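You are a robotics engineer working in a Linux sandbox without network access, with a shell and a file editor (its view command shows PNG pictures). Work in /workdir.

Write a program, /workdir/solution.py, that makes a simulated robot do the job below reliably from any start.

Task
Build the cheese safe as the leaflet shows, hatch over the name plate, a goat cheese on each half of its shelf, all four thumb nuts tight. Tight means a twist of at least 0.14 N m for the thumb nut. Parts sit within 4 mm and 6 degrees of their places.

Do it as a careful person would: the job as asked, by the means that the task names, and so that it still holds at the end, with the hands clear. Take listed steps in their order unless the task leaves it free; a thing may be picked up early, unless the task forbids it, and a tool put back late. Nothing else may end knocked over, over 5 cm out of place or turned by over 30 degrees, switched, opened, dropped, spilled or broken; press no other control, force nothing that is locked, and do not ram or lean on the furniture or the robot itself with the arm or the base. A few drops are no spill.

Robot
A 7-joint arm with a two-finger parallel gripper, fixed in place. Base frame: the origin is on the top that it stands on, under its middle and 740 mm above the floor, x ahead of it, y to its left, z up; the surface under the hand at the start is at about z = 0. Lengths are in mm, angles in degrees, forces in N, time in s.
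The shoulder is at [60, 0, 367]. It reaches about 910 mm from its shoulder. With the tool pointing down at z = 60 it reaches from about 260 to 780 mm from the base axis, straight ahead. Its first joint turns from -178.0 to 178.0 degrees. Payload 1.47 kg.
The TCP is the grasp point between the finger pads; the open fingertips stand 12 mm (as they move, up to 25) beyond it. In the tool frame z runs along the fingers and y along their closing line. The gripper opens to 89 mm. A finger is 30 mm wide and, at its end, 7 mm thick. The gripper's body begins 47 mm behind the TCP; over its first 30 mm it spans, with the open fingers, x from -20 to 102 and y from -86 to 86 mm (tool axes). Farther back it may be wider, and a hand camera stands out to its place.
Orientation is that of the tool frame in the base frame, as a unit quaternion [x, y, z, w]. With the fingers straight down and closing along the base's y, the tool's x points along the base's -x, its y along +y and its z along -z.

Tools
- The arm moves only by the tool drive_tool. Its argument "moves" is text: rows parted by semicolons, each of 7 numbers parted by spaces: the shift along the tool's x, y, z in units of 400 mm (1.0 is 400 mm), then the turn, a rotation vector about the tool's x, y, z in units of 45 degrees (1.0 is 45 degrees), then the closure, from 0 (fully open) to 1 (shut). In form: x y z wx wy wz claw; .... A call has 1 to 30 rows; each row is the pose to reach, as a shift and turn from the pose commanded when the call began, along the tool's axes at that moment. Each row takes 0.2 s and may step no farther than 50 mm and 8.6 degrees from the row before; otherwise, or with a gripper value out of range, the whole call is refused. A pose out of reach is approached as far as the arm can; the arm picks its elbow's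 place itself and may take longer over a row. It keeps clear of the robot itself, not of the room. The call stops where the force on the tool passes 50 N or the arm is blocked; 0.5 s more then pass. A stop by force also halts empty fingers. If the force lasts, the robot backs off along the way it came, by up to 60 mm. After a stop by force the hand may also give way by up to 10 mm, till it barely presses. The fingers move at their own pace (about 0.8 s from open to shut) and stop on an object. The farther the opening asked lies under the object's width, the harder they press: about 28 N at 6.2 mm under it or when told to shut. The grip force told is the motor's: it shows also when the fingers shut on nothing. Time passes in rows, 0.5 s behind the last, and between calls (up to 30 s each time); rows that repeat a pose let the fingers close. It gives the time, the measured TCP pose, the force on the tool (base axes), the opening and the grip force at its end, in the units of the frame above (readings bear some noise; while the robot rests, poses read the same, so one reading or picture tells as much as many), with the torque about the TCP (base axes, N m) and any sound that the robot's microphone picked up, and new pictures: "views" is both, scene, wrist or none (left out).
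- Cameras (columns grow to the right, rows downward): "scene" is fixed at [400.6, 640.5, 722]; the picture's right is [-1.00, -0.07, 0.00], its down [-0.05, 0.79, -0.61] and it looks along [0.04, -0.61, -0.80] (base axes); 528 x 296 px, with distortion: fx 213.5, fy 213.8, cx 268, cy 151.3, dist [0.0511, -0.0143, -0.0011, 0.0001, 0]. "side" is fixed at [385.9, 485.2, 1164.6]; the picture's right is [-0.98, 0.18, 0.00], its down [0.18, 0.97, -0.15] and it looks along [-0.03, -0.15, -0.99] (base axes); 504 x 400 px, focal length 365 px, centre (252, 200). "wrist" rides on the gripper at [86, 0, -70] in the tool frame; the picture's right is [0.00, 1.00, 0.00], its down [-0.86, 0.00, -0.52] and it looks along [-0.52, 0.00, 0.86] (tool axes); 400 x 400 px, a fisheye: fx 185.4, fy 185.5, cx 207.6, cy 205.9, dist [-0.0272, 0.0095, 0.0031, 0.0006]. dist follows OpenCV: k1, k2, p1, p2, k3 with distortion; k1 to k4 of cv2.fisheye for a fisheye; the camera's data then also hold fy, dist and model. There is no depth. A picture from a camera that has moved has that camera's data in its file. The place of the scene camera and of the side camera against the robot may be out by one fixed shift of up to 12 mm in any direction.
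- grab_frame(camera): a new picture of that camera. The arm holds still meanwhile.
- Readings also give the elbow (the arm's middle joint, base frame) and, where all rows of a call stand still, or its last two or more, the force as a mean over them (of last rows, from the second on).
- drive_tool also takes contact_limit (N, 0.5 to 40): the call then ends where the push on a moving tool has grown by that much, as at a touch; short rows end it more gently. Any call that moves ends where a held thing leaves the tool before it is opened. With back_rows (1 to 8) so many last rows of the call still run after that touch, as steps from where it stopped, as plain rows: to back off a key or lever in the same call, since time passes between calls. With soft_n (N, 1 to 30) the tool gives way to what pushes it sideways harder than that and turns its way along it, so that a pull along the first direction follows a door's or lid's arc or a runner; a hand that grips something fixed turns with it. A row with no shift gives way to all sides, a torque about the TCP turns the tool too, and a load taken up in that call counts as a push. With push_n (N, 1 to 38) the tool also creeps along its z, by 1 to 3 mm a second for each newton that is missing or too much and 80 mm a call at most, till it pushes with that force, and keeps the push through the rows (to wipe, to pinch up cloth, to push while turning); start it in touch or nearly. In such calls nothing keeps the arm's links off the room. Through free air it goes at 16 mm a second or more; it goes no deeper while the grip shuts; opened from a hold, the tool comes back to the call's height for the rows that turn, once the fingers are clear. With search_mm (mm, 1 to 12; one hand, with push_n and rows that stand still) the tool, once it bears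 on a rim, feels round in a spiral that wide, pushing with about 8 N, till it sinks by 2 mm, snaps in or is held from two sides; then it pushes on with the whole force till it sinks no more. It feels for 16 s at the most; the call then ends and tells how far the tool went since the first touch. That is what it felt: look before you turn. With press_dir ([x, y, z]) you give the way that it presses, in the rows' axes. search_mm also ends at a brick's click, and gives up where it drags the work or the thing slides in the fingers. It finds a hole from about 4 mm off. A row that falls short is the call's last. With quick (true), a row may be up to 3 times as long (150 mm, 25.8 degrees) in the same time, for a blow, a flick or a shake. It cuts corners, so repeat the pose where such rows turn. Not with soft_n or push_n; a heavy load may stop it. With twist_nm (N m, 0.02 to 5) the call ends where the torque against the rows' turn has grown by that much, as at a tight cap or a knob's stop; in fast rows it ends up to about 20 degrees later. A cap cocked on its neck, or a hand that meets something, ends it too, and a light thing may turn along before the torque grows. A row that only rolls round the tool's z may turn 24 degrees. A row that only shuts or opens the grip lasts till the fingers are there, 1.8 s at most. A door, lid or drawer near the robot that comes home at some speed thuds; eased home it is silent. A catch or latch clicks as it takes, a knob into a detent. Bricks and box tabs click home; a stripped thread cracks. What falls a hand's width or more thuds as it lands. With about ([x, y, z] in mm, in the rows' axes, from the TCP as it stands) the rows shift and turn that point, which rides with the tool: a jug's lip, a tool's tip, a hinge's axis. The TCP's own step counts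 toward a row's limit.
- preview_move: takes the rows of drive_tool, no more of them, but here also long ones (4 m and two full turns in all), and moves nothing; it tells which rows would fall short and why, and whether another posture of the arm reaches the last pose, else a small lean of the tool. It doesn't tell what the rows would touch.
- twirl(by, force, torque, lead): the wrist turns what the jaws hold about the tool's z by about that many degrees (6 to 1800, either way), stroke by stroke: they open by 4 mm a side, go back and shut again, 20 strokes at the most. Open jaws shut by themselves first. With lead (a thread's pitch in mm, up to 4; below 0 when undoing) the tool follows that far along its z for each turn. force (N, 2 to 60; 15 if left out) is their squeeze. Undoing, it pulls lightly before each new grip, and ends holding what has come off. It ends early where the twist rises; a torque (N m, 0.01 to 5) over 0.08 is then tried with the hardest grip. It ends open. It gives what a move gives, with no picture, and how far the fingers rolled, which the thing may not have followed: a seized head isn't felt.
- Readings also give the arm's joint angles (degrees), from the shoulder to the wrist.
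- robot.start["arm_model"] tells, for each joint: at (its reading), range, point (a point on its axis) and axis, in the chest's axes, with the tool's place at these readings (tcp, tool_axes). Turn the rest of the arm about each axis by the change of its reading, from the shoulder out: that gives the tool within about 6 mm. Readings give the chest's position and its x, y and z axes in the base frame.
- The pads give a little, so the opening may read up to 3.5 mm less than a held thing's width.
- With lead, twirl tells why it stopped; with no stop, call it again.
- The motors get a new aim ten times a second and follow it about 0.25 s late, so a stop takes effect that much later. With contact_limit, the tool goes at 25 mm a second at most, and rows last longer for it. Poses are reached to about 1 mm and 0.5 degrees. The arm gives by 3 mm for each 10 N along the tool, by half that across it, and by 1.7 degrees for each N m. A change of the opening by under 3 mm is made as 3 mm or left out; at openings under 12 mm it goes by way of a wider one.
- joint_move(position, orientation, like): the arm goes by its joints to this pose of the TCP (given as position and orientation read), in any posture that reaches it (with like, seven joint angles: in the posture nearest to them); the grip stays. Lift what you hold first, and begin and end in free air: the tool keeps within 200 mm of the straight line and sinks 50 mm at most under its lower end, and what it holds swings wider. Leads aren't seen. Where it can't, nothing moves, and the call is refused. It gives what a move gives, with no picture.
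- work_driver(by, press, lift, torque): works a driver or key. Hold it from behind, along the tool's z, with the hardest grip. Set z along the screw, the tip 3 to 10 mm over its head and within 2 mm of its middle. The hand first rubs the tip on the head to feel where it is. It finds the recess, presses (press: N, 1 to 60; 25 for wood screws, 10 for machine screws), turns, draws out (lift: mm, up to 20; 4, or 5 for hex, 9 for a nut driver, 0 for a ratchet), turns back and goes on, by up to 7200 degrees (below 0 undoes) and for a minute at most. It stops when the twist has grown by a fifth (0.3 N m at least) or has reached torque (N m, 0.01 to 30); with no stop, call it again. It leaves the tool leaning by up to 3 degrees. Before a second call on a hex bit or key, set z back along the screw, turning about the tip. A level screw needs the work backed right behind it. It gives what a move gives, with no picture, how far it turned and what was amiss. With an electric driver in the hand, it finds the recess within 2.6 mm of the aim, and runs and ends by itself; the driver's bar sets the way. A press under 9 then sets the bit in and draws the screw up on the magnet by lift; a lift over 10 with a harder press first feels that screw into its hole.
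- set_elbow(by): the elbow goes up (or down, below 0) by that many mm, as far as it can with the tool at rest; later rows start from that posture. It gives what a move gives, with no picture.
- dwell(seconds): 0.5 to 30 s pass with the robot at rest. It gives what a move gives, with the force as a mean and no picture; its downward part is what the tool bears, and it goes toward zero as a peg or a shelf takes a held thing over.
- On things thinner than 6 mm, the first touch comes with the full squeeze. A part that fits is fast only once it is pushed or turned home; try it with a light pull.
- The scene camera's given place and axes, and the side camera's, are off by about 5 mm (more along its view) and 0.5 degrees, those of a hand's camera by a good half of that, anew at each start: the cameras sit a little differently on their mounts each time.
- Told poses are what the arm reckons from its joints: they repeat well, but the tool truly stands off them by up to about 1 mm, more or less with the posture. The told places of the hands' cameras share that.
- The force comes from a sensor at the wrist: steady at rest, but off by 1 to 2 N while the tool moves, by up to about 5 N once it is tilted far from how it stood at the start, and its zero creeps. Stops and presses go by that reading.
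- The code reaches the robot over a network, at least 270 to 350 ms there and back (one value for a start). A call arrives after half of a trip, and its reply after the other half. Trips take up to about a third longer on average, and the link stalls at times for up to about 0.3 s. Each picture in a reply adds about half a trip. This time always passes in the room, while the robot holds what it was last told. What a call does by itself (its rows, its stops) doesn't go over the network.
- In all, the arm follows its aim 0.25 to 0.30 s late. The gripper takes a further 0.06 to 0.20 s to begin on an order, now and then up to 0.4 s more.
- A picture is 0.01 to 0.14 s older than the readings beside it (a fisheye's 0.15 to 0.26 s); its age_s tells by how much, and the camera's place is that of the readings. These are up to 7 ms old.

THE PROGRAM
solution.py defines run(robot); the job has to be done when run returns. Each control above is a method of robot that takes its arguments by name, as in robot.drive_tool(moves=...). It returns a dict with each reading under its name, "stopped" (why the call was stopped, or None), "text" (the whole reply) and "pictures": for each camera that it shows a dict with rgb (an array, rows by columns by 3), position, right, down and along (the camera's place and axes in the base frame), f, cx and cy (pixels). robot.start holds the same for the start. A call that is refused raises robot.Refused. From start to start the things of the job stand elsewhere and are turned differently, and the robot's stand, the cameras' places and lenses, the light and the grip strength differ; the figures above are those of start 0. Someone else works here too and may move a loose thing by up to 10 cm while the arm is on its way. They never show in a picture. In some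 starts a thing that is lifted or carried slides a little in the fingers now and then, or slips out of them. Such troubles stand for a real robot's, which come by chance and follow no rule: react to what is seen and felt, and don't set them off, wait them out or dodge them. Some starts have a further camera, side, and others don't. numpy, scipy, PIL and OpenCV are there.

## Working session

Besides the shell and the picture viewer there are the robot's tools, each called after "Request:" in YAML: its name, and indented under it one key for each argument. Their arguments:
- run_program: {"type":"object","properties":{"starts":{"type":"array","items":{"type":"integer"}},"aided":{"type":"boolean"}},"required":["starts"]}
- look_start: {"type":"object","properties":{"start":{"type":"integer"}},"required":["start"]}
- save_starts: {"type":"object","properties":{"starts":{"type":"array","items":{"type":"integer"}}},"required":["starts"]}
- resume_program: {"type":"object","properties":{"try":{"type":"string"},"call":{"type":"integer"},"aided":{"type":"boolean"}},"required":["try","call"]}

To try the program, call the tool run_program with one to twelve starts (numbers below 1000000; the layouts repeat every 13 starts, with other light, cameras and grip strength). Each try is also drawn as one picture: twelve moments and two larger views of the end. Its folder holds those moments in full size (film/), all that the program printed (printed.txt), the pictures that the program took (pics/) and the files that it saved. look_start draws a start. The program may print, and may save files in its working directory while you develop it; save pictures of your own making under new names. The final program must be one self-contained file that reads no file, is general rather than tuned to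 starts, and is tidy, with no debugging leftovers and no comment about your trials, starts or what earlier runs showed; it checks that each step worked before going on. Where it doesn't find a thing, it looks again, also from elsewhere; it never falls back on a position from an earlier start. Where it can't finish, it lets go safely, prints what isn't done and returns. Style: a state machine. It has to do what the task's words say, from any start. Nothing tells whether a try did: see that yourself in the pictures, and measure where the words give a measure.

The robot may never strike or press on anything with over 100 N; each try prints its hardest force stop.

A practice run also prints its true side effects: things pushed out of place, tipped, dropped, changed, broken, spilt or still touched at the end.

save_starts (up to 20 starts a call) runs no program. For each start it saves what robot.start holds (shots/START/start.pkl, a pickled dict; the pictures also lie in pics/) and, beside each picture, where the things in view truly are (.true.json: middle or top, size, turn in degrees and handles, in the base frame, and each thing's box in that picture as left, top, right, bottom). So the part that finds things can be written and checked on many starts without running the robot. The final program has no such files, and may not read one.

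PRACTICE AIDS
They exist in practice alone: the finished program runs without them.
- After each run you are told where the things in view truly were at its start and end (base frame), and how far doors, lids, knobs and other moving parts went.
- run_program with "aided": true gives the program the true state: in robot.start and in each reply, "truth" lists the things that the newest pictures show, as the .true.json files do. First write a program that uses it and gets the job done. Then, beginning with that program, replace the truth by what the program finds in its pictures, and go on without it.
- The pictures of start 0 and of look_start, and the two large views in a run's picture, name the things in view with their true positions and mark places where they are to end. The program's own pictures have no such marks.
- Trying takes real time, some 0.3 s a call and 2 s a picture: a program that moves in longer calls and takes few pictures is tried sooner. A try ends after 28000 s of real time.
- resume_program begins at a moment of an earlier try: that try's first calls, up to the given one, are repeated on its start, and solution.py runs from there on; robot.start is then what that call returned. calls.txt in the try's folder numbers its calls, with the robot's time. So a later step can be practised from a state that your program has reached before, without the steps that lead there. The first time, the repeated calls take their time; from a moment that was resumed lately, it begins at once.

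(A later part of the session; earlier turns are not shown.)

Request:
run_program:
  starts: [65,67,68,69,70,71,72,73,74,75,76,77]
  aided: true

```text
start 65: the program ran to its end; ended at 4412 s after 2343 calls; force stops 0; side effects: none; picture: runs/025_start65/film.png
truly, at the start (base frame, mm): slate base middle [360.0, 185.0, 92.0], turned 180.0 degrees; grooved post middle [346.0, 392.0, 73.0], turned -169.0 degrees; grooved post middle [209.0, 74.0, 73.0], turned 161.0 degrees; grooved post middle [-153.0, 259.0, 73.0], turned -137.0 degrees; grooved post middle [212.0, -10.0, 73.0], turned 5.0 degrees; short screen middle [170.0, 370.0, 39.0], turned -92.0 degrees; short screen middle [130.0, 371.0, 39.0], turned -92.0 degrees; short screen middle [90.0, 372.0, 39.0], turned -92.0 degrees; short screen middle [51.0, 374.0, 39.0], turned -92.0 degrees; long screen middle [11.0, 375.0, 39.0], turned -92.0 degrees; long screen middle [-29.0, 376.0, 39.0], turned -92.0 degrees; sliding hatch middle [-69.0, 377.0, 93.0], turned -92.0 degrees; divided shelf middle [785.0, 423.0, 17.0], turned -23.0 degrees; goat cheese middle [468.0, 357.0, 15.0], turned 100.0 degrees; goat cheese middle [441.0, 471.0, 19.0], turned -164.0 degrees; notched roof middle [612.0, 185.0, 22.0], turned -174.0 degrees
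truly, at the end (base frame, mm): slate base middle [360.0, 185.0, 92.0], turned -180.0 degrees; grooved post middle [271.0, 247.0, 93.0], turned -89.0 degrees; grooved post middle [451.0, 123.0, 93.0], turned 90.0 degrees; grooved post middle [451.0, 247.0, 93.0], turned -180.0 degrees; grooved post middle [271.0, 123.0, 93.0], turned 0.0 degrees; short screen middle [451.0, 184.0, 58.0], turned -90.0 degrees; short screen middle [270.0, 184.0, 58.0], turned -90.0 degrees; short screen middle [451.0, 185.0, 131.0], turned -90.0 degrees; short screen middle [271.0, 184.0, 131.0], turned 90.0 degrees; long screen middle [361.0, 122.0, 58.0], turned -180.0 degrees; long screen middle [361.0, 123.0, 131.0], turned -180.0 degrees; sliding hatch middle [361.0, 246.0, 112.0], turned -180.0 degrees; divided shelf middle [360.0, 179.0, 107.0], turned 180.0 degrees; goat cheese middle [312.0, 184.0, 113.0], turned 9.0 degrees; goat cheese middle [406.0, 184.0, 113.0], turned 105.0 degrees; notched roof middle [361.0, 185.0, 187.0], turned 180.0 degrees
no part of this step can be taken
grasp: stopped in row 1: the held thing left the tool; the commanded pose is now the measured one
no part of this step can be taken
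insert: the hatch does not go in
RETIRE call 2342 t 4410 cpu 232
the cheese safe is built
 336 MB

start 67: the program ran to its end; ended at 4274 s after 2338 calls; force stops 0; side effects: none; picture: runs/025_start67/film.png
truly, at the start (base frame, mm): slate base middle [428.0, -19.0, 92.0], turned 135.0 degrees; grooved post middle [523.0, 100.0, 73.0], turned -20.0 degrees; grooved post middle [529.0, 237.0, 73.0], turned 19.0 degrees; grooved post middle [508.0, 308.0, 73.0], turned -36.0 degrees; grooved post middle [246.0, 483.0, 73.0], turned 3.0 degrees; short screen middle [410.0, 226.0, 39.0], turned -135.0 degrees; short screen middle [382.0, 255.0, 39.0], turned -135.0 degrees; short screen middle [353.0, 283.0, 39.0], turned -135.0 degrees; short screen middle [325.0, 311.0, 39.0], turned -135.0 degrees; long screen middle [297.0, 339.0, 39.0], turned -135.0 degrees; long screen middle [269.0, 368.0, 39.0], turned -135.0 degrees; sliding hatch middle [240.0, 396.0, 93.0], turned -135.0 degrees; divided shelf middle [797.0, -116.0, 17.0], turned 134.0 degrees; goat cheese middle [665.0, -50.0, 15.0], turned 51.0 degrees; goat cheese middle [737.0, 50.0, 21.0], turned -15.0 degrees; notched roof middle [613.0, -244.0, 22.0], turned 161.0 degrees
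truly, at the end (base frame, mm): slate base middle [428.0, -19.0, 92.0], turned 135.0 degrees; grooved post middle [448.0, -127.0, 93.0], turned 44.0 degrees; grooved post middle [536.0, -39.0, 93.0], turned 136.0 degrees; grooved post middle [321.0, 0.0, 93.0], turned -44.0 degrees; grooved post middle [408.0, 89.0, 93.0], turned -135.0 degrees; short screen middle [493.0, -83.0, 58.0], turned 45.0 degrees; short screen middle [364.0, 45.0, 58.0], turned -135.0 degrees; short screen middle [493.0, -83.0, 131.0], turned -135.0 degrees; short screen middle [365.0, 45.0, 131.0], turned 45.0 degrees; long screen middle [385.0, -62.0, 58.0], turned 135.0 degrees; long screen middle [385.0, -63.0, 131.0], turned 135.0 degrees; sliding hatch middle [472.0, 24.0, 112.0], turned -45.0 degrees; divided shelf middle [425.0, -22.0, 107.0], turned 135.0 degrees; goat cheese middle [461.0, -52.0, 113.0], turned 157.0 degrees; goat cheese middle [397.0, 13.0, 113.0], turned 60.0 degrees; notched roof middle [429.0, -19.0, 187.0], turned 135.0 degrees
release: the arm fell short
no part of this step can be taken
insert: the hatch does not go in
RETIRE call 2337 t 4272 cpu 159
the cheese safe is built
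 334 MB

start 68: the program ran to its end; ended at 1686 s after 1071 calls; force stops 0; side effects: none; picture: runs/025_start68/film.png
truly, at the start (base frame, mm): slate base middle [317.0, -39.0, 92.0], turned -136.0 degrees; grooved post middle [424.0, -125.0, 73.0], turned 42.0 degrees; grooved post middle [24.0, 322.0, 15.0], turned 67.0 degrees; grooved post middle [179.0, 239.0, 79.0], turned -48.0 degrees; grooved post middle [162.0, 527.0, 73.0], turned 112.0 degrees; short screen middle [369.0, 276.0, 39.0], turned -139.0 degrees; short screen middle [343.0, 307.0, 39.0], turned -139.0 degrees; short screen middle [317.0, 337.0, 39.0], turned -139.0 degrees; short screen middle [291.0, 367.0, 39.0], turned -139.0 degrees; long screen middle [265.0, 398.0, 39.0], turned -139.0 degrees; long screen middle [239.0, 428.0, 39.0], turned -139.0 degrees; sliding hatch middle [213.0, 459.0, 93.0], turned -139.0 degrees; divided shelf middle [777.0, -57.0, 17.0], turned 136.0 degrees; goat cheese middle [672.0, 91.0, 23.0], turned 22.0 degrees; goat cheese middle [552.0, 151.0, 19.0], turned -115.0 degrees; notched roof middle [580.0, -210.0, 22.0], turned 135.0 degrees
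truly, at the end (base frame, mm): slate base middle [317.0, -39.0, 92.0], turned -136.0 degrees; grooved post middle [425.0, -22.0, 93.0], turned 134.0 degrees; grooved post middle [209.0, -56.0, 93.0], turned -46.0 degrees; grooved post middle [339.0, 68.0, 93.0], turned -136.0 degrees; grooved post middle [295.0, -147.0, 93.0], turned 43.0 degrees; short screen middle [383.0, 22.0, 58.0], turned 134.0 degrees; short screen middle [252.0, -101.0, 58.0], turned -46.0 degrees; short screen middle [382.0, 24.0, 131.0], turned -46.0 degrees; short screen middle [252.0, -101.0, 131.0], turned 133.0 degrees; long screen middle [360.0, -85.0, 58.0], turned -136.0 degrees; long screen middle [239.0, 429.0, 39.0], turned -139.0 degrees; sliding hatch middle [212.0, 459.0, 93.0], turned -139.0 degrees; divided shelf middle [322.0, -43.0, 107.0], turned -136.0 degrees; goat cheese middle [286.0, -69.0, 113.0], turned 64.0 degrees; goat cheese middle [350.0, -8.0, 113.0], turned -10.0 degrees; notched roof middle [580.0, -210.0, 22.0], turned 135.0 degrees
carry: the long screen cannot go to its place as it is held
gauge: the long screen cannot go to its place as it is held
gauge: the long screen cannot go to its place as it is held
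carry: the long screen cannot go to its place as it is held
  [1068] stopped drive_tool stopped in row 17: the force on the tool changed by as much as was asked; the comm
not done: upper back screen, roof, front left nut, front right nut, back right nut, back left nut, hatch
 264 MB

start 69: the program ran to its end; ended at 4459 s after 2317 calls; force stops 0; side effects: none; picture: runs/025_start69/film.png
truly, at the start (base frame, mm): slate base middle [458.0, 196.0, 92.0], turned 173.0 degrees; grooved post middle [-83.0, 254.0, 73.0], turned 89.0 degrees; grooved post middle [366.0, 51.0, 73.0], turned -147.0 degrees; grooved post middle [272.0, 78.0, 73.0], turned -159.0 degrees; grooved post middle [179.0, 77.0, 73.0], turned -80.0 degrees; short screen middle [278.0, 339.0, 39.0], turned -97.0 degrees; short screen middle [238.0, 344.0, 39.0], turned -97.0 degrees; short screen middle [199.0, 349.0, 39.0], turned -97.0 degrees; short screen middle [159.0, 354.0, 39.0], turned -97.0 degrees; long screen middle [119.0, 360.0, 39.0], turned -97.0 degrees; long screen middle [80.0, 365.0, 39.0], turned -97.0 degrees; sliding hatch middle [40.0, 370.0, 93.0], turned -97.0 degrees; divided shelf middle [801.0, 373.0, 17.0], turned -174.0 degrees; goat cheese middle [656.0, 464.0, 19.0], turned -3.0 degrees; goat cheese middle [402.0, 395.0, 15.0], turned 126.0 degrees; notched roof middle [708.0, 202.0, 22.0], turned -178.0 degrees
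truly, at the end (base frame, mm): slate base middle [458.0, 196.0, 92.0], turned 173.0 degrees; grooved post middle [361.0, 145.0, 92.0], turned -6.0 degrees; grooved post middle [540.0, 124.0, 92.0], turned 83.0 degrees; grooved post middle [555.0, 248.0, 93.0], turned 173.0 degrees; grooved post middle [376.0, 269.0, 93.0], turned -97.0 degrees; short screen middle [548.0, 186.0, 58.0], turned 83.0 degrees; short screen middle [369.0, 207.0, 58.0], turned -97.0 degrees; short screen middle [548.0, 187.0, 131.0], turned -97.0 degrees; short screen middle [369.0, 206.0, 131.0], turned 83.0 degrees; long screen middle [450.0, 135.0, 58.0], turned 173.0 degrees; long screen middle [451.0, 135.0, 131.0], turned 173.0 degrees; sliding hatch middle [465.0, 258.0, 112.0], turned -7.0 degrees; divided shelf middle [458.0, 192.0, 107.0], turned 173.0 degrees; goat cheese middle [503.0, 192.0, 113.0], turned -95.0 degrees; goat cheese middle [415.0, 203.0, 113.0], turned 59.0 degrees; notched roof middle [459.0, 196.0, 187.0], turned 173.0 degrees
carry: stopped in row 16: the held thing left the tool; the commanded pose is now the measured one
carry: the held thing left the tool; the commanded pose is now the measured one
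no part of this step can be taken
grasp: stopped in row 5: the held thing left the tool; the commanded pose is now the measured one
RETIRE call 2316 t 4456 cpu 307
the cheese safe is built
 368 MB

start 70: the program ran to its end; ended at 3632 s after 1874 calls; force stops 0; side effects: none; picture: runs/025_start70/film.png
truly, at the start (base frame, mm): slate base middle [235.0, -310.0, 92.0], turned 90.0 degrees; grooved post middle [218.0, 144.0, 15.0], turned 95.0 degrees; grooved post middle [93.0, -188.0, 73.0], turned -114.0 degrees; grooved post middle [189.0, -6.0, 73.0], turned -2.0 degrees; grooved post middle [245.0, 66.0, 79.0], turned -90.0 degrees; short screen middle [395.0, -118.0, 39.0], turned -177.0 degrees; short screen middle [393.0, -78.0, 39.0], turned -177.0 degrees; short screen middle [390.0, -38.0, 39.0], turned -176.0 degrees; short screen middle [388.0, 2.0, 39.0], turned -176.0 degrees; long screen middle [385.0, 41.0, 39.0], turned -176.0 degrees; long screen middle [383.0, 81.0, 39.0], turned -176.0 degrees; sliding hatch middle [381.0, 121.0, 93.0], turned -176.0 degrees; divided shelf middle [447.0, -629.0, 17.0], turned 82.0 degrees; goat cheese middle [491.0, -431.0, 23.0], turned 12.0 degrees; goat cheese middle [491.0, -334.0, 23.0], turned 34.0 degrees; notched roof middle [265.0, -605.0, 22.0], turned 93.0 degrees
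truly, at the end (base frame, mm): slate base middle [235.0, -311.0, 92.0], turned 90.0 degrees; grooved post middle [298.0, -400.0, 93.0], turned 91.0 degrees; grooved post middle [174.0, -401.0, 92.0], turned -1.0 degrees; grooved post middle [173.0, -221.0, 92.0], turned -89.0 degrees; grooved post middle [297.0, -220.0, 93.0], turned 178.0 degrees; short screen middle [236.0, -401.0, 58.0], turned 0.0 degrees; short screen middle [235.0, -220.0, 58.0], turned 0.0 degrees; short screen middle [236.0, -401.0, 131.0], turned -179.0 degrees; short screen middle [235.0, -220.0, 131.0], turned -180.0 degrees; long screen middle [173.0, -311.0, 58.0], turned 90.0 degrees; long screen middle [174.0, -311.0, 131.0], turned 90.0 degrees; sliding hatch middle [297.0, -310.0, 112.0], turned -90.0 degrees; divided shelf middle [230.0, -311.0, 107.0], turned 90.0 degrees; goat cheese middle [236.0, -267.0, 113.0], turned 133.0 degrees; goat cheese middle [237.0, -356.0, 113.0], turned 125.0 degrees; notched roof middle [236.0, -311.0, 187.0], turned 90.0 degrees
insert: stopped in row 5: the force on the tool changed by as much as was asked; the commanded pose now lies o
grasp: the shelf is not where it was
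RETIRE call 1873 t 3630 cpu 147
the cheese safe is built
 293 MB

start 71: the program ran to its end; ended at 4602 s after 2949 calls; force stops 0; side effects: safe screen is still touched; picture: runs/025_start71/film.png
truly, at the start (base frame, mm): slate base middle [458.0, 1.0, 92.0], turned 140.0 degrees; grooved post middle [296.0, 140.0, 79.0], turned -49.0 degrees; grooved post middle [232.0, 67.0, 15.0], turned 73.0 degrees; grooved post middle [222.0, 225.0, 37.0], turned -139.0 degrees; grooved post middle [116.0, 367.0, 73.0], turned -153.0 degrees; short screen middle [442.0, 246.0, 39.0], turned -130.0 degrees; short screen middle [411.0, 272.0, 39.0], turned -130.0 degrees; short screen middle [381.0, 298.0, 39.0], turned -130.0 degrees; short screen middle [350.0, 324.0, 39.0], turned -130.0 degrees; long screen middle [319.0, 350.0, 39.0], turned -130.0 degrees; long screen middle [290.0, 376.0, 39.0], turned -130.0 degrees; sliding hatch middle [259.0, 401.0, 93.0], turned -130.0 degrees; divided shelf middle [801.0, -123.0, 17.0], turned 135.0 degrees; goat cheese middle [727.0, 4.0, 22.0], turned 14.0 degrees; goat cheese middle [688.0, 103.0, 20.0], turned 149.0 degrees; notched roof middle [632.0, -198.0, 22.0], turned 136.0 degrees
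truly, at the end (base frame, mm): slate base middle [458.0, 1.0, 92.0], turned 140.0 degrees; grooved post middle [567.0, -9.0, 93.0], turned 50.0 degrees; grooved post middle [487.0, -104.0, 93.0], turned 48.0 degrees; grooved post middle [349.0, 12.0, 93.0], turned -39.0 degrees; grooved post middle [429.0, 106.0, 93.0], turned -130.0 degrees; short screen middle [439.0, 243.0, 50.0], turned -130.0 degrees; short screen middle [412.0, 272.0, 39.0], turned -130.0 degrees; short screen middle [382.0, 300.0, 39.0], turned -130.0 degrees; short screen middle [354.0, 328.0, 48.0], turned -130.0 degrees; long screen middle [418.0, -47.0, 218.0], turned 140.0 degrees; long screen middle [291.0, 377.0, 39.0], turned -130.0 degrees; sliding hatch middle [259.0, 402.0, 93.0], turned -130.0 degrees; divided shelf middle [801.0, -123.0, 17.0], turned 135.0 degrees; goat cheese middle [727.0, 4.0, 22.0], turned 14.0 degrees; goat cheese middle [688.0, 103.0, 20.0], turned 149.0 degrees; notched roof middle [632.0, -198.0, 22.0], turned 136.0 degrees
gauge: the short screen cannot go to its place as it is held
insert: stopped in row 3: the force on the tool changed by as much as was asked; the commanded pose now lies o
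gauge: the panel does not touch where it should
gauge: the panel does not touch where it should
  [2948] carrier 0.74 (0.43 0.41 0.08 0.12 -0.1 -0.07)
GAUGE call 2949 t 4602 cpu 110
 294 MB

start 72: the program ran to its end; ended at 3961 s after 2050 calls; force stops 0; side effects: none; picture: runs/025_start72/film.png
truly, at the start (base frame, mm): slate base middle [442.0, -46.0, 92.0], turned 134.0 degrees; grooved post middle [242.0, 100.0, 29.0], turned 45.0 degrees; grooved post middle [278.0, 13.0, 73.0], turned 115.0 degrees; grooved post middle [179.0, 354.0, 15.0], turned -17.0 degrees; grooved post middle [100.0, 296.0, 73.0], turned 136.0 degrees; short screen middle [446.0, 191.0, 39.0], turned -135.0 degrees; short screen middle [417.0, 220.0, 39.0], turned -135.0 degrees; short screen middle [389.0, 248.0, 39.0], turned -135.0 degrees; short screen middle [361.0, 276.0, 39.0], turned -135.0 degrees; long screen middle [333.0, 305.0, 39.0], turned -135.0 degrees; long screen middle [304.0, 333.0, 39.0], turned -135.0 degrees; sliding hatch middle [276.0, 362.0, 93.0], turned -135.0 degrees; divided shelf middle [835.0, -167.0, 17.0], turned 137.0 degrees; goat cheese middle [608.0, -4.0, 15.0], turned 60.0 degrees; goat cheese middle [715.0, 73.0, 21.0], turned 76.0 degrees; notched roof middle [664.0, -282.0, 22.0], turned 145.0 degrees
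truly, at the end (base frame, mm): slate base middle [443.0, -46.0, 92.0], turned 134.0 degrees; grooved post middle [462.0, -154.0, 93.0], turned 44.0 degrees; grooved post middle [550.0, -67.0, 93.0], turned 134.0 degrees; grooved post middle [336.0, -25.0, 92.0], turned -46.0 degrees; grooved post middle [424.0, 62.0, 93.0], turned -137.0 degrees; short screen middle [507.0, -110.0, 58.0], turned 44.0 degrees; short screen middle [380.0, 19.0, 58.0], turned -135.0 degrees; short screen middle [506.0, -110.0, 131.0], turned -136.0 degrees; short screen middle [380.0, 19.0, 131.0], turned 44.0 degrees; long screen middle [399.0, -89.0, 58.0], turned 134.0 degrees; long screen middle [399.0, -89.0, 131.0], turned 134.0 degrees; sliding hatch middle [487.0, -3.0, 112.0], turned -45.0 degrees; divided shelf middle [439.0, -48.0, 107.0], turned 134.0 degrees; goat cheese middle [474.0, -78.0, 113.0], turned -16.0 degrees; goat cheese middle [412.0, -13.0, 113.0], turned 179.0 degrees; notched roof middle [443.0, -46.0, 187.0], turned 135.0 degrees
grasp: stopped in row 1: the held thing left the tool; the commanded pose is now the measured one
carry: the held thing left the tool; the commanded pose is now the measured one
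carry: the held thing left the tool; the commanded pose is now the measured one
tighten: the nut does not get tight
RETIRE call 2049 t 3958 cpu 186
the cheese safe is built
 281 MB

start 73: the program ran to its end; ended at 1442 s after 840 calls; force stops 0; side effects: none; picture: runs/025_start73/film.png
truly, at the start (base frame, mm): slate base middle [364.0, -111.0, 92.0], turned 53.0 degrees; grooved post middle [197.0, 408.0, 73.0], turned 126.0 degrees; grooved post middle [438.0, 48.0, 73.0], turned -132.0 degrees; grooved post middle [507.0, -23.0, 73.0], turned 134.0 degrees; grooved post middle [138.0, 336.0, 73.0], turned 28.0 degrees; short screen middle [445.0, 191.0, 39.0], turned -135.0 degrees; short screen middle [417.0, 219.0, 39.0], turned -135.0 degrees; short screen middle [389.0, 247.0, 39.0], turned -135.0 degrees; short screen middle [361.0, 276.0, 39.0], turned -135.0 degrees; long screen middle [332.0, 304.0, 39.0], turned -135.0 degrees; long screen middle [304.0, 332.0, 39.0], turned -135.0 degrees; sliding hatch middle [276.0, 361.0, 93.0], turned -135.0 degrees; divided shelf middle [849.0, -172.0, 17.0], turned 136.0 degrees; goat cheese middle [634.0, 161.0, 15.0], turned 55.0 degrees; goat cheese middle [698.0, -74.0, 15.0], turned -118.0 degrees; notched roof middle [629.0, -197.0, 22.0], turned 137.0 degrees
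truly, at the end (base frame, mm): slate base middle [364.0, -111.0, 92.0], turned 53.0 degrees; grooved post middle [260.0, -146.0, 93.0], turned -37.0 degrees; grooved post middle [360.0, -220.0, 93.0], turned 53.0 degrees; grooved post middle [468.0, -77.0, 93.0], turned 143.0 degrees; grooved post middle [369.0, -1.0, 93.0], turned -127.0 degrees; short screen middle [418.0, -39.0, 58.0], turned 143.0 degrees; short screen middle [310.0, -182.0, 58.0], turned 143.0 degrees; short screen middle [389.0, 248.0, 39.0], turned -135.0 degrees; short screen middle [361.0, 276.0, 39.0], turned -135.0 degrees; long screen middle [315.0, -72.0, 58.0], turned -127.0 degrees; long screen middle [304.0, 332.0, 39.0], turned -135.0 degrees; sliding hatch middle [276.0, 361.0, 93.0], turned -135.0 degrees; divided shelf middle [360.0, -108.0, 108.0], turned 53.0 degrees; goat cheese middle [634.0, 161.0, 15.0], turned 55.0 degrees; goat cheese middle [392.0, -74.0, 114.0], turned -94.0 degrees; notched roof middle [629.0, -197.0, 22.0], turned 137.0 degrees
no part of this step can be taken
carry: the cheese cannot go to its place as it is held
carry: the cheese cannot go to its place as it is held
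carry: the cheese cannot go to its place as it is held
  [837] stopped drive_tool stopped in row 3: the force on the tool changed by as much as was asked; the comman
not done: left cheese, right cheese, upper back screen, upper left screen, upper right screen, roof, front lef
 299 MB

start 74: the program ran to its end; ended at 1391 s after 944 calls; force stops 0; side effects: none; picture: runs/025_start74/film.png
truly, at the start (base frame, mm): slate base middle [285.0, -360.0, 92.0], turned 90.0 degrees; grooved post middle [116.0, -268.0, 73.0], turned 100.0 degrees; grooved post middle [285.0, 109.0, 73.0], turned 98.0 degrees; grooved post middle [88.0, -200.0, 73.0], turned 150.0 degrees; grooved post middle [287.0, 30.0, 79.0], turned -90.0 degrees; short screen middle [430.0, -208.0, 39.0], turned -180.0 degrees; short screen middle [430.0, -168.0, 39.0], turned -180.0 degrees; short screen middle [430.0, -128.0, 39.0], turned -180.0 degrees; short screen middle [430.0, -88.0, 39.0], turned -180.0 degrees; long screen middle [430.0, -48.0, 39.0], turned -180.0 degrees; long screen middle [430.0, -8.0, 39.0], turned -180.0 degrees; sliding hatch middle [429.0, 32.0, 93.0], turned -180.0 degrees; divided shelf middle [493.0, -709.0, 17.0], turned 108.0 degrees; goat cheese middle [535.0, -480.0, 23.0], turned -122.0 degrees; goat cheese middle [521.0, -354.0, 15.0], turned 5.0 degrees; notched roof middle [310.0, -630.0, 22.0], turned 90.0 degrees
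truly, at the end (base frame, mm): slate base middle [285.0, -360.0, 92.0], turned 90.0 degrees; grooved post middle [347.0, -450.0, 93.0], turned 89.0 degrees; grooved post middle [222.0, -270.0, 93.0], turned -90.0 degrees; grooved post middle [346.0, -270.0, 93.0], turned 180.0 degrees; grooved post middle [223.0, -450.0, 93.0], turned 2.0 degrees; short screen middle [285.0, -449.0, 58.0], turned 0.0 degrees; short screen middle [423.0, -218.0, 61.0], turned 180.0 degrees; short screen middle [430.0, -128.0, 39.0], turned -180.0 degrees; short screen middle [430.0, -88.0, 39.0], turned -180.0 degrees; long screen middle [430.0, -48.0, 39.0], turned -180.0 degrees; long screen middle [430.0, -8.0, 39.0], turned -180.0 degrees; sliding hatch middle [429.0, 32.0, 93.0], turned -180.0 degrees; divided shelf middle [493.0, -709.0, 17.0], turned 108.0 degrees; goat cheese middle [535.0, -480.0, 23.0], turned -122.0 degrees; goat cheese middle [521.0, -354.0, 15.0], turned 5.0 degrees; notched roof middle [310.0, -630.0, 22.0], turned 90.0 degrees
gauge: the panel does not touch where it should
gauge: the panel does not touch where it should
gauge: the panel does not touch where it should
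gauge: the panel does not touch where it should
  [941] stopped drive_tool stopped in row 14: the force on the tool changed by as much as was asked; the comma
not done: lower back screen, lower right screen, shelf, left cheese, right cheese, upper back screen, upper le
 261 MB

start 75: the program ran to its end; ended at 3709 s after 1969 calls; force stops 0; side effects: none; picture: runs/025_start75/film.png
truly, at the start (base frame, mm): slate base middle [430.0, 63.0, 92.0], turned 88.0 degrees; grooved post middle [348.0, 360.0, 73.0], turned -160.0 degrees; grooved post middle [489.0, 273.0, 73.0], turned 135.0 degrees; grooved post middle [426.0, 234.0, 73.0], turned -20.0 degrees; grooved post middle [340.0, 292.0, 73.0], turned -55.0 degrees; short screen middle [265.0, 337.0, 39.0], turned -90.0 degrees; short screen middle [225.0, 336.0, 39.0], turned -90.0 degrees; short screen middle [185.0, 336.0, 39.0], turned -90.0 degrees; short screen middle [145.0, 336.0, 39.0], turned -90.0 degrees; long screen middle [105.0, 335.0, 39.0], turned -90.0 degrees; long screen middle [65.0, 335.0, 39.0], turned -90.0 degrees; sliding hatch middle [25.0, 335.0, 93.0], turned -90.0 degrees; divided shelf middle [799.0, 397.0, 17.0], turned -175.0 degrees; goat cheese middle [414.0, 388.0, 15.0], turned 72.0 degrees; goat cheese middle [566.0, 326.0, 15.0], turned 24.0 degrees; notched roof middle [740.0, 201.0, 22.0], turned 176.0 degrees
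truly, at the end (base frame, mm): slate base middle [429.0, 63.0, 92.0], turned 87.0 degrees; grooved post middle [487.0, -30.0, 93.0], turned 87.0 degrees; grooved post middle [372.0, 156.0, 93.0], turned -91.0 degrees; grooved post middle [496.0, 150.0, 93.0], turned 176.0 degrees; grooved post middle [363.0, -24.0, 93.0], turned -3.0 degrees; short screen middle [434.0, 153.0, 58.0], turned 177.0 degrees; short screen middle [425.0, -27.0, 58.0], turned -3.0 degrees; short screen middle [426.0, -27.0, 131.0], turned -3.0 degrees; short screen middle [434.0, 153.0, 131.0], turned -3.0 degrees; long screen middle [368.0, 66.0, 58.0], turned -93.0 degrees; long screen middle [368.0, 66.0, 131.0], turned 87.0 degrees; sliding hatch middle [492.0, 60.0, 112.0], turned -93.0 degrees; divided shelf middle [425.0, 63.0, 107.0], turned 87.0 degrees; goat cheese middle [428.0, 18.0, 113.0], turned -50.0 degrees; goat cheese middle [432.0, 107.0, 113.0], turned -128.0 degrees; notched roof middle [429.0, 63.0, 187.0], turned 87.0 degrees
gauge: the short screen cannot go to its place as it is held
grasp: the arm cannot swing to where it is wanted
tighten: the nut does not get tight
RETIRE call 1968 t 3707 cpu 214
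the cheese safe is built
 285 MB

start 76: the program ran to its end; ended at 1246 s after 783 calls; force stops 0; side effects: none; picture: runs/025_start76/film.png
truly, at the start (base frame, mm): slate base middle [411.0, -65.0, 92.0], turned -133.0 degrees; grooved post middle [138.0, 311.0, 73.0], turned 18.0 degrees; grooved post middle [267.0, 5.0, 73.0], turned 61.0 degrees; grooved post middle [463.0, 353.0, 73.0], turned 89.0 degrees; grooved post middle [157.0, 387.0, 73.0], turned 37.0 degrees; short screen middle [445.0, 191.0, 39.0], turned -135.0 degrees; short screen middle [417.0, 219.0, 39.0], turned -135.0 degrees; short screen middle [389.0, 248.0, 39.0], turned -135.0 degrees; short screen middle [361.0, 276.0, 39.0], turned -135.0 degrees; long screen middle [332.0, 304.0, 39.0], turned -135.0 degrees; long screen middle [304.0, 332.0, 39.0], turned -135.0 degrees; sliding hatch middle [276.0, 361.0, 93.0], turned -135.0 degrees; divided shelf middle [828.0, -206.0, 17.0], turned 141.0 degrees; goat cheese middle [720.0, -60.0, 20.0], turned -20.0 degrees; goat cheese middle [649.0, 7.0, 19.0], turned -124.0 degrees; notched roof middle [654.0, -297.0, 22.0], turned 137.0 degrees
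truly, at the end (base frame, mm): slate base middle [411.0, -65.0, 92.0], turned -133.0 degrees; grooved post middle [428.0, 43.0, 93.0], turned -131.0 degrees; grooved post middle [518.0, -43.0, 93.0], turned 138.0 degrees; grooved post middle [395.0, -174.0, 93.0], turned 46.0 degrees; grooved post middle [304.0, -88.0, 93.0], turned -43.0 degrees; short screen middle [474.0, 0.0, 58.0], turned 136.0 degrees; short screen middle [350.0, -131.0, 58.0], turned 136.0 degrees; short screen middle [389.0, 248.0, 39.0], turned -135.0 degrees; short screen middle [361.0, 276.0, 39.0], turned -135.0 degrees; long screen middle [456.0, -109.0, 58.0], turned -133.0 degrees; long screen middle [304.0, 332.0, 39.0], turned -135.0 degrees; sliding hatch middle [276.0, 361.0, 93.0], turned -135.0 degrees; divided shelf middle [415.0, -69.0, 107.0], turned -134.0 degrees; goat cheese middle [381.0, -98.0, 113.0], turned -31.0 degrees; goat cheese middle [441.0, -34.0, 113.0], turned 42.0 degrees; notched roof middle [654.0, -297.0, 22.0], turned 137.0 degrees
carry: the cheese cannot go to its place as it is held
carry: the cheese cannot go to its place as it is held
  [780] stopped drive_tool stopped in row 3: the force on the tool changed by as much as was asked; the comman
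not done: right cheese, upper back screen, upper left screen, upper right screen, roof, front left nut, front 
 256 MB

start 77: the program ran to its end; ended at 3657 s after 1901 calls; force stops 0; side effects: none; picture: runs/025_start77/film.png
truly, at the start (base frame, mm): slate base middle [421.0, -18.0, 92.0], turned 135.0 degrees; grooved post middle [555.0, 214.0, 73.0], turned -90.0 degrees; grooved post middle [140.0, 429.0, 73.0], turned 46.0 degrees; grooved post middle [70.0, 321.0, 15.0], turned 0.0 degrees; grooved post middle [18.0, 257.0, 73.0], turned 123.0 degrees; short screen middle [425.0, 237.0, 39.0], turned -138.0 degrees; short screen middle [398.0, 267.0, 39.0], turned -138.0 degrees; short screen middle [371.0, 296.0, 39.0], turned -138.0 degrees; short screen middle [344.0, 326.0, 39.0], turned -138.0 degrees; long screen middle [318.0, 356.0, 39.0], turned -138.0 degrees; long screen middle [291.0, 386.0, 39.0], turned -138.0 degrees; sliding hatch middle [264.0, 415.0, 93.0], turned -138.0 degrees; divided shelf middle [789.0, -130.0, 17.0], turned 136.0 degrees; goat cheese middle [587.0, 18.0, 15.0], turned -1.0 degrees; goat cheese middle [651.0, 130.0, 21.0], turned -61.0 degrees; notched roof middle [632.0, -249.0, 22.0], turned 136.0 degrees
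truly, at the end (base frame, mm): slate base middle [420.0, -18.0, 92.0], turned 135.0 degrees; grooved post middle [528.0, -38.0, 93.0], turned 133.0 degrees; grooved post middle [401.0, 90.0, 93.0], turned -137.0 degrees; grooved post middle [312.0, 2.0, 93.0], turned -45.0 degrees; grooved post middle [440.0, -126.0, 93.0], turned 45.0 degrees; short screen middle [483.0, -82.0, 58.0], turned -135.0 degrees; short screen middle [356.0, 46.0, 58.0], turned -135.0 degrees; short screen middle [483.0, -82.0, 131.0], turned -135.0 degrees; short screen middle [356.0, 46.0, 131.0], turned 45.0 degrees; long screen middle [376.0, -63.0, 58.0], turned 135.0 degrees; long screen middle [376.0, -62.0, 131.0], turned 135.0 degrees; sliding hatch middle [464.0, 27.0, 112.0], turned -45.0 degrees; divided shelf middle [416.0, -22.0, 107.0], turned 135.0 degrees; goat cheese middle [452.0, -50.0, 113.0], turned -76.0 degrees; goat cheese middle [390.0, 14.0, 113.0], turned -47.0 degrees; notched roof middle [419.0, -18.0, 187.0], turned 135.0 degrees
release: the arm fell short
RETIRE call 1900 t 3655 cpu 159
the cheese safe is built
 279 MB
```

```bash
cd /workdir; for r in runs/025_*; do echo "== $r"; awk '/^[A-Z]+ call/{c=$3} /^[a-z]/{print c": "substr($0,1,80)} /!!/{print substr($0,1,90)} /shun|astray|refused/{print substr($0,1,110)}' $r/trace.txt | awk '{k=$0; sub(/^[0-9]+: /,"",k); if(k==p){n++; printf "+"} else {printf "\n%s",$0}; p=k}'; echo; done
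```

```text
== runs/025_start65

  [71] shun (64 -27.7 -37.5 158.5 -16.8 66 -167.2) (94 -30 79 152 -11 48 117) False
895: no part of this step can be taken
1062: grasp: stopped in row 1: the held thing left the tool; the commanded pose is now
1771: no part of this step can be taken
2125: insert: the hatch does not go in
2342: the cheese safe is built
== runs/025_start67

1376: release: the arm fell short
1924: no part of this step can be taken
2107: insert: the hatch does not go in
2337: the cheese safe is built
== runs/025_start68

702: grasp: stopped in row 1: the held thing left the tool; the commanded pose is now
972: gauge: the long screen cannot go to its place as it is held
994: carry: the long screen cannot go to its place as it is held+
1008: gauge: the long screen cannot go to its place as it is held+
1063: carry: the long screen cannot go to its place as it is held
1066: not done: upper back screen, roof, front left nut, front right nut, back right n
== runs/025_start69

529: gauge: the long screen cannot go to its place as it is held
552: carry: the long screen cannot go to its place as it is held+
1413: tighten: the nut does not get tight
1430: no part of this step can be taken
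1507: locate: the nut cannot be taken as it lies+
1519: no part of this step can be taken
1609: carry: stopped in row 16: the held thing left the tool; the commanded pose is no
1794: carry: the held thing left the tool; the commanded pose is now the measured one
1808: no part of this step can be taken
  [1868] shun (74.4 24.1 44.5 93.3 -32.5 75.2 112.1) (16 -102 46 89 93 123 50) False
2173: grasp: stopped in row 5: the held thing left the tool; the commanded pose is now
2316: the cheese safe is built
== runs/025_start70

  [249] refused (-105 -32 7 144 -131 -31 -58) (-99 -32 4 147 -97 7 -33)
  [252] refused (-95 -19 6 129 -91 -4 -41) (-85 -11 3 122 -44 37 -14)
347: insert: stopped in row 5: the force on the tool changed by as much as was asked;
678: grasp: the shelf is not where it was
  [1242] refused (20 20 -25 114 71 -28 -78) (21 19 -17 112 56 8 -39)
1873: the cheese safe is built
== runs/025_start71

447: insert: stopped in row 3: the force on the tool changed by as much as was asked;
636: gauge: the panel does not touch where it should+++++++++
1046: gauge: the short screen cannot go to its place as it is held
1069: carry: the short screen cannot go to its place as it is held+
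1163: gauge: the short screen cannot go to its place as it is held
1184: carry: the short screen cannot go to its place as it is held
1293: insert: the short screen does not go in
1446: gauge: the panel does not touch where it should
1589: insert: the arm fell short
1722: gauge: the panel does not touch where it should++++++
2118: insert: the short screen does not go in
2266: gauge: the short screen cannot go to its place as it is held
2298: carry: the short screen cannot go to its place as it is held
2415: insert: the short screen does not go in
2532: gauge: the short screen cannot go to its place as it is held
2673: insert: stopped in row 3: the force on the tool changed by as much as was asked;
2807: gauge: the panel does not touch where it should+
== runs/025_start72

  [145] refused (-29 -18 14 139 129 -17 -37) (-4 -22 5 124 86 9 -60)
152: insert: the post does not go in
  [754] astray True (-63.7 2.3 -22.5 103.5 8.5 64.7 8.6) (-89 2 3 103 7 65 9)
878: grasp: stopped in row 1: the held thing left the tool; the commanded pose is now
1380: carry: the held thing left the tool; the commanded pose is now the measured one+
1788: tighten: the nut does not get tight
2049: the cheese safe is built
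== runs/025_start73

601: carry: stopped in row 30: the force on the tool changed by as much as was asked;+++++
658: carry: stopped in row 20: the force on the tool changed by as much as was asked;
680: no part of this step can be taken
825: carry: the cheese cannot go to its place as it is held++
835: not done: left cheese, right cheese, upper back screen, upper left screen, upper
== runs/025_start74

  [143] refused (-90 -50 2 150 6 88 31) (-68 -30 0 136 6 82 36)
440: gauge: the short screen cannot go to its place as it is held
460: carry: the short screen cannot go to its place as it is held+
471: gauge: the panel does not touch where it should+++++++++++++
939: not done: lower back screen, lower right screen, shelf, left cheese, right chees
== runs/025_start75

440: gauge: the short screen cannot go to its place as it is held
  [1235] astray True (71.1 -0.8 -9.7 144.3 -23.7 70.5 154.2) (96 -1 -35 144 -24 71 155)
  [1281] refused (-108 32 63 158 -2 -11 -19) (-136 50 85 174 2 -31 -68)
  [1282] astray True (-109.7 21.6 49.1 169.2 -49.3 -44 -16.4) (-136 50 85 174 2 -31 -68)
  [1284] refused (-113 38 75 160 -22 -33 -49) (-136 50 85 174 2 -31 -68)
  [1285] astray True (-108.1 21.3 47.2 168.8 -50.6 -44.6 -15) (-136 50 85 174 2 -31 -68)
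  [1288] refused (-124 32 74 167 -17 -35 -42) (-136 50 85 174 2 -31 -68)
  [1289] astray True (-109.9 21.8 49.5 169.2 -48.9 -43.9 -16.4) (-136 50 85 174 2 -31 -68)
  [1289] shun (-109.9 21.8 49.5 169.2 -48.9 -43.9 -16.4) (-136 50 85 174 2 -31 -68) True
1276: grasp: the arm cannot swing to where it is wanted
1668: tighten: the nut does not get tight
1968: the cheese safe is built
== runs/025_start76

769: carry: the cheese cannot go to its place as it is held+
778: not done: right cheese, upper back screen, upper left screen, upper right screen
== runs/025_start77

1043: release: the arm fell short
1900: the cheese safe is built
```

```bash
cd /workdir; grep -h "\] gauge" runs/025_*/trace.txt | head -0; for r in runs/025_*; do echo "== $r"; grep "\] gauge" $r/trace.txt | sed 's/ gauge//; s/^ *//' | head -12 | tr '\n' ' '; echo; done; sed -n '/^GAUGE call 97[0-9]/,$p' runs/025_start68/trace.txt | head -50 | cut -c1-150
```

```text
== runs/025_start65
[385] (0.52 -0 0.3 0 -0.48 -0) [480] (0.94 -0 1.4 -0 -0.87 -0) [574] (-0.13 -0 0.33 -0 0.12 0) [1172] (0.61 0 1.21 0 -0.62 -0) [1258] (-0.52 0 -0.68 -0 0.52 -0) [1352] (-0.12 0 0.2 0 0.14 0) [1435] (-0.01 0 1.12 -0 0.01 -0) [2125] (-2.59 -0 -0.54 -0 0.87 -0) [2266] (-7.54 -0 0.68 -0 2.53 -0) 
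== runs/025_start67
[732] (0.35 0 1.08 0 -0.32 0) [826] (0.1 0 1.01 -0 -0.09 0) [920] (0.11 -0 1.01 -0 -0.1 -0) [1163] (-0.18 0 -0.05 0 0.18 0) [1248] (-0.38 -0 0.05 0 0.38 -0) [1342] (0.16 0 1.08 0 -0.18 0) [1432] (0.12 -0 1.14 -0 -0.12 0) [2107] (0.49 0 -2.05 -0 -0.17 0) [2248] (1.68 -0 0.97 -0 -0.58 0) 
== runs/025_start68
[409] (0.47 0 0.91 -0 -0.43 0) [501] (0.08 -0 0.97 0 -0.07 -0) [595] (-1.97 0 -1.65 0 1.8 0) [817] (0.22 0 -7.53 -0 -0.22 -0) [906] (0.26 -0 0.74 0 -0.26 0) [991] (-4.52 0 -6.59 -0 4.73 0) [1035] (0.47 0 0.79 -0 -0.5 0) [1060] (3.68 -0 -4.79 -0 -3.89 -0) 
== runs/025_start69
[372] (0.68 -0 1.92 -0 -0.64 0) [461] (-0.05 0 0.5 -0 0.04 -0) [549] (-4.62 0 -3.77 0 4.17 -0) [590] (-0.04 0 0.11 0 0.04 -0) [674] (-0.25 -0 0.61 0 0.23 -0) [939] (-0.49 0 -1.99 0 0.49 -0) [1026] (-0.01 0 -0.48 0 0.01 -0) [1118] (0.16 0 1.01 -0 -0.17 0) [1197] (-0.45 0 -1.22 -0 0.45 -0) [2234] (0.79 0 -1.55 0 -0.27 0) 
== runs/025_start70
[439] (-1.9 0 0.31 0 1.76 -0) [533] (-0.66 0 -0.26 -0 0.61 0) [628] (-0.43 0 1.16 0 0.39 0) [867] (0.61 0 1.06 0 -0.61 -0) [951] (0.12 -0 0.77 -0 -0.12 0) [1040] (0.8 0 -0.02 -0 -0.89 0) [1123] (0.27 0 0.42 -0 -0.27 -0) [1786] (1.77 -0 -1.58 -0 -0.61 -0) 
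== runs/025_start71
[447] (0.08 -0 1.19 0 -0.07 0) [779] (0.1 -0 -3.81 -0 -0.09 0) [986] (-4.01 0 -0.3 -0 3.69 -0) [1066] (5.91 -0 -2.86 0 -5.37 -0) [1104] (0.43 0 -0.77 -0 -0.38 0) [1181] (5.34 -0 -4.18 -0 -4.84 -0) [1208] (-4.73 0 -6.2 0 4.05 -0) [1293] (0.74 0 1.62 0 -0.69 -0) [1505] (4.53 0 -1.08 -0 -4.29 0) [1589] (0.91 -0 2.02 -0 -0.85 0) [1866] (-7.19 -0 -3.82 0 6.74 -0) [2033] (3.66 0 2.69 0 -3.42 -0) 
== runs/025_start72
[509] (0.66 0 2.14 -0 -0.61 -0) [600] (-0.14 0 0.61 -0 0.13 -0) [689] (-2.54 -0 -1.32 -0 2.32 -0) [965] (0.46 -0 0.55 0 -0.47 0) [1049] (0.23 -0 -0.66 0 -0.23 -0) [1139] (0.26 0 0.71 0 -0.28 0) [1220] (0.09 0 -0.07 0 -0.09 -0) [1967] (-0.02 0 -1.69 0 0.01 -0) 
== runs/025_start73
[357] (0.3 -0 1.37 0 -0.27 -0) [446] (1.01 -0 0.48 0 -0.94 0) [540] (0.37 0 1.12 -0 -0.34 -0) 
== runs/025_start74
[373] (0.64 0 0.81 -0 -0.59 -0) [457] (8.79 0 -5.05 0 -7.9 -0) [545] (-3.77 -0 -0.63 -0 3.27 -0) 
== runs/025_start75
[376] (-0.43 0 0.06 -0 0.4 0) [466] (-0.04 0 0.69 -0 0.04 -0) [498] (-0.02 0 -0.82 0 0.02 0) [593] (0.02 -0 1.38 -0 -0.02 0) [853] (0.04 0 -1.06 -0 -0.04 -0) [943] (0.24 -0 -0.45 0 -0.24 -0) [1034] (-0.13 0 0.67 0 0.14 0) [1117] (0.26 -0 -0.49 0 -0.26 0) [1886] (2.3 -0 -1.36 -0 -0.8 -0) 
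== runs/025_start76
[374] (0.19 -0 0.94 -0 -0.17 -0) [464] (-0.88 -0 0.38 0 0.81 -0) [559] (-0.14 -0 0.41 -0 0.13 0) 
== runs/025_start77
[409] (0.24 -0 0.25 0 -0.22 0) [499] (-0.13 -0 0.32 -0 0.12 -0) [593] (0.4 0 0.71 0 -0.37 0) [818] (0.01 0 -0.66 0 -0.01 -0) [904] (-0.28 0 -0.26 0 0.28 -0) [997] (0.57 0 -0.05 -0 -0.64 0) [1095] (0.21 -0 0.34 -0 -0.21 0) [1802] (0.15 -0 -1.41 -0 -0.05 -0) 
GAUGE call 972 t 1531 cpu 106
  [991] gauge (-4.52 0 -6.59 -0 4.73 0)
gauge: the long screen cannot go to its place as it is held
RECOVER call 991 t 1556 cpu 106
CARRY call 994 t 1565 cpu 106
  [996] carrier 0.86 (0.61 0.78 0.12 -0.03 -0.03 0)
carry: the long screen cannot go to its place as it is held
RECOVER call 996 t 1566 cpu 106
CARRY call 997 t 1568 cpu 106
  [999] carrier 0.86 (-0.17 0.1 -0 0.02 0 -0.03)
carry: the long screen cannot go to its place as it is held
RECOVER call 999 t 1569 cpu 106
PARK call 1000 t 1570 cpu 106
CARRY call 1000 t 1570 cpu 106
  [1005] carrier 0.68 (-0.84 -2.1 0.65 -0.18 0.07 0.04)
  [1007] carrier 0.77 (0.38 0.11 -0.47 0.01 -0 0.09)
GAUGE call 1008 t 1587 cpu 106
  [1035] gauge (0.47 0 0.79 -0 -0.5 0)
gauge: the long screen cannot go to its place as it is held
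RECOVER call 1035 t 1617 cpu 106
CARRY call 1038 t 1627 cpu 107
  [1040] carrier 0.71 (-0.34 0.25 0.1 0 0.02 -0.07)
  [1042] carrier 0.8 (-0.09 0 0.01 -0.01 -0.03 -0.02)
GAUGE call 1043 t 1637 cpu 107
  [1060] gauge (3.68 -0 -4.79 -0 -3.89 -0)
gauge: the long screen cannot go to its place as it is held
RECOVER call 1060 t 1658 cpu 107
CARRY call 1063 t 1667 cpu 107
  [1065] carrier 0.73 (0.08 -0.18 0.18 -0.04 -0.02 0.15)
carry: the long screen cannot go to its place as it is held
RECOVER call 1065 t 1668 cpu 107
PARK call 1066 t 1670 cpu 107
RETIRE call 1066 t 1670 cpu 107
  [1068] stopped drive_tool stopped in row 17: the force on the tool changed by as much as was asked; the commanded pose now lies on the r
not done: upper back screen, roof, front left nut, front right nut, back right nut, back left nut, hatch
```

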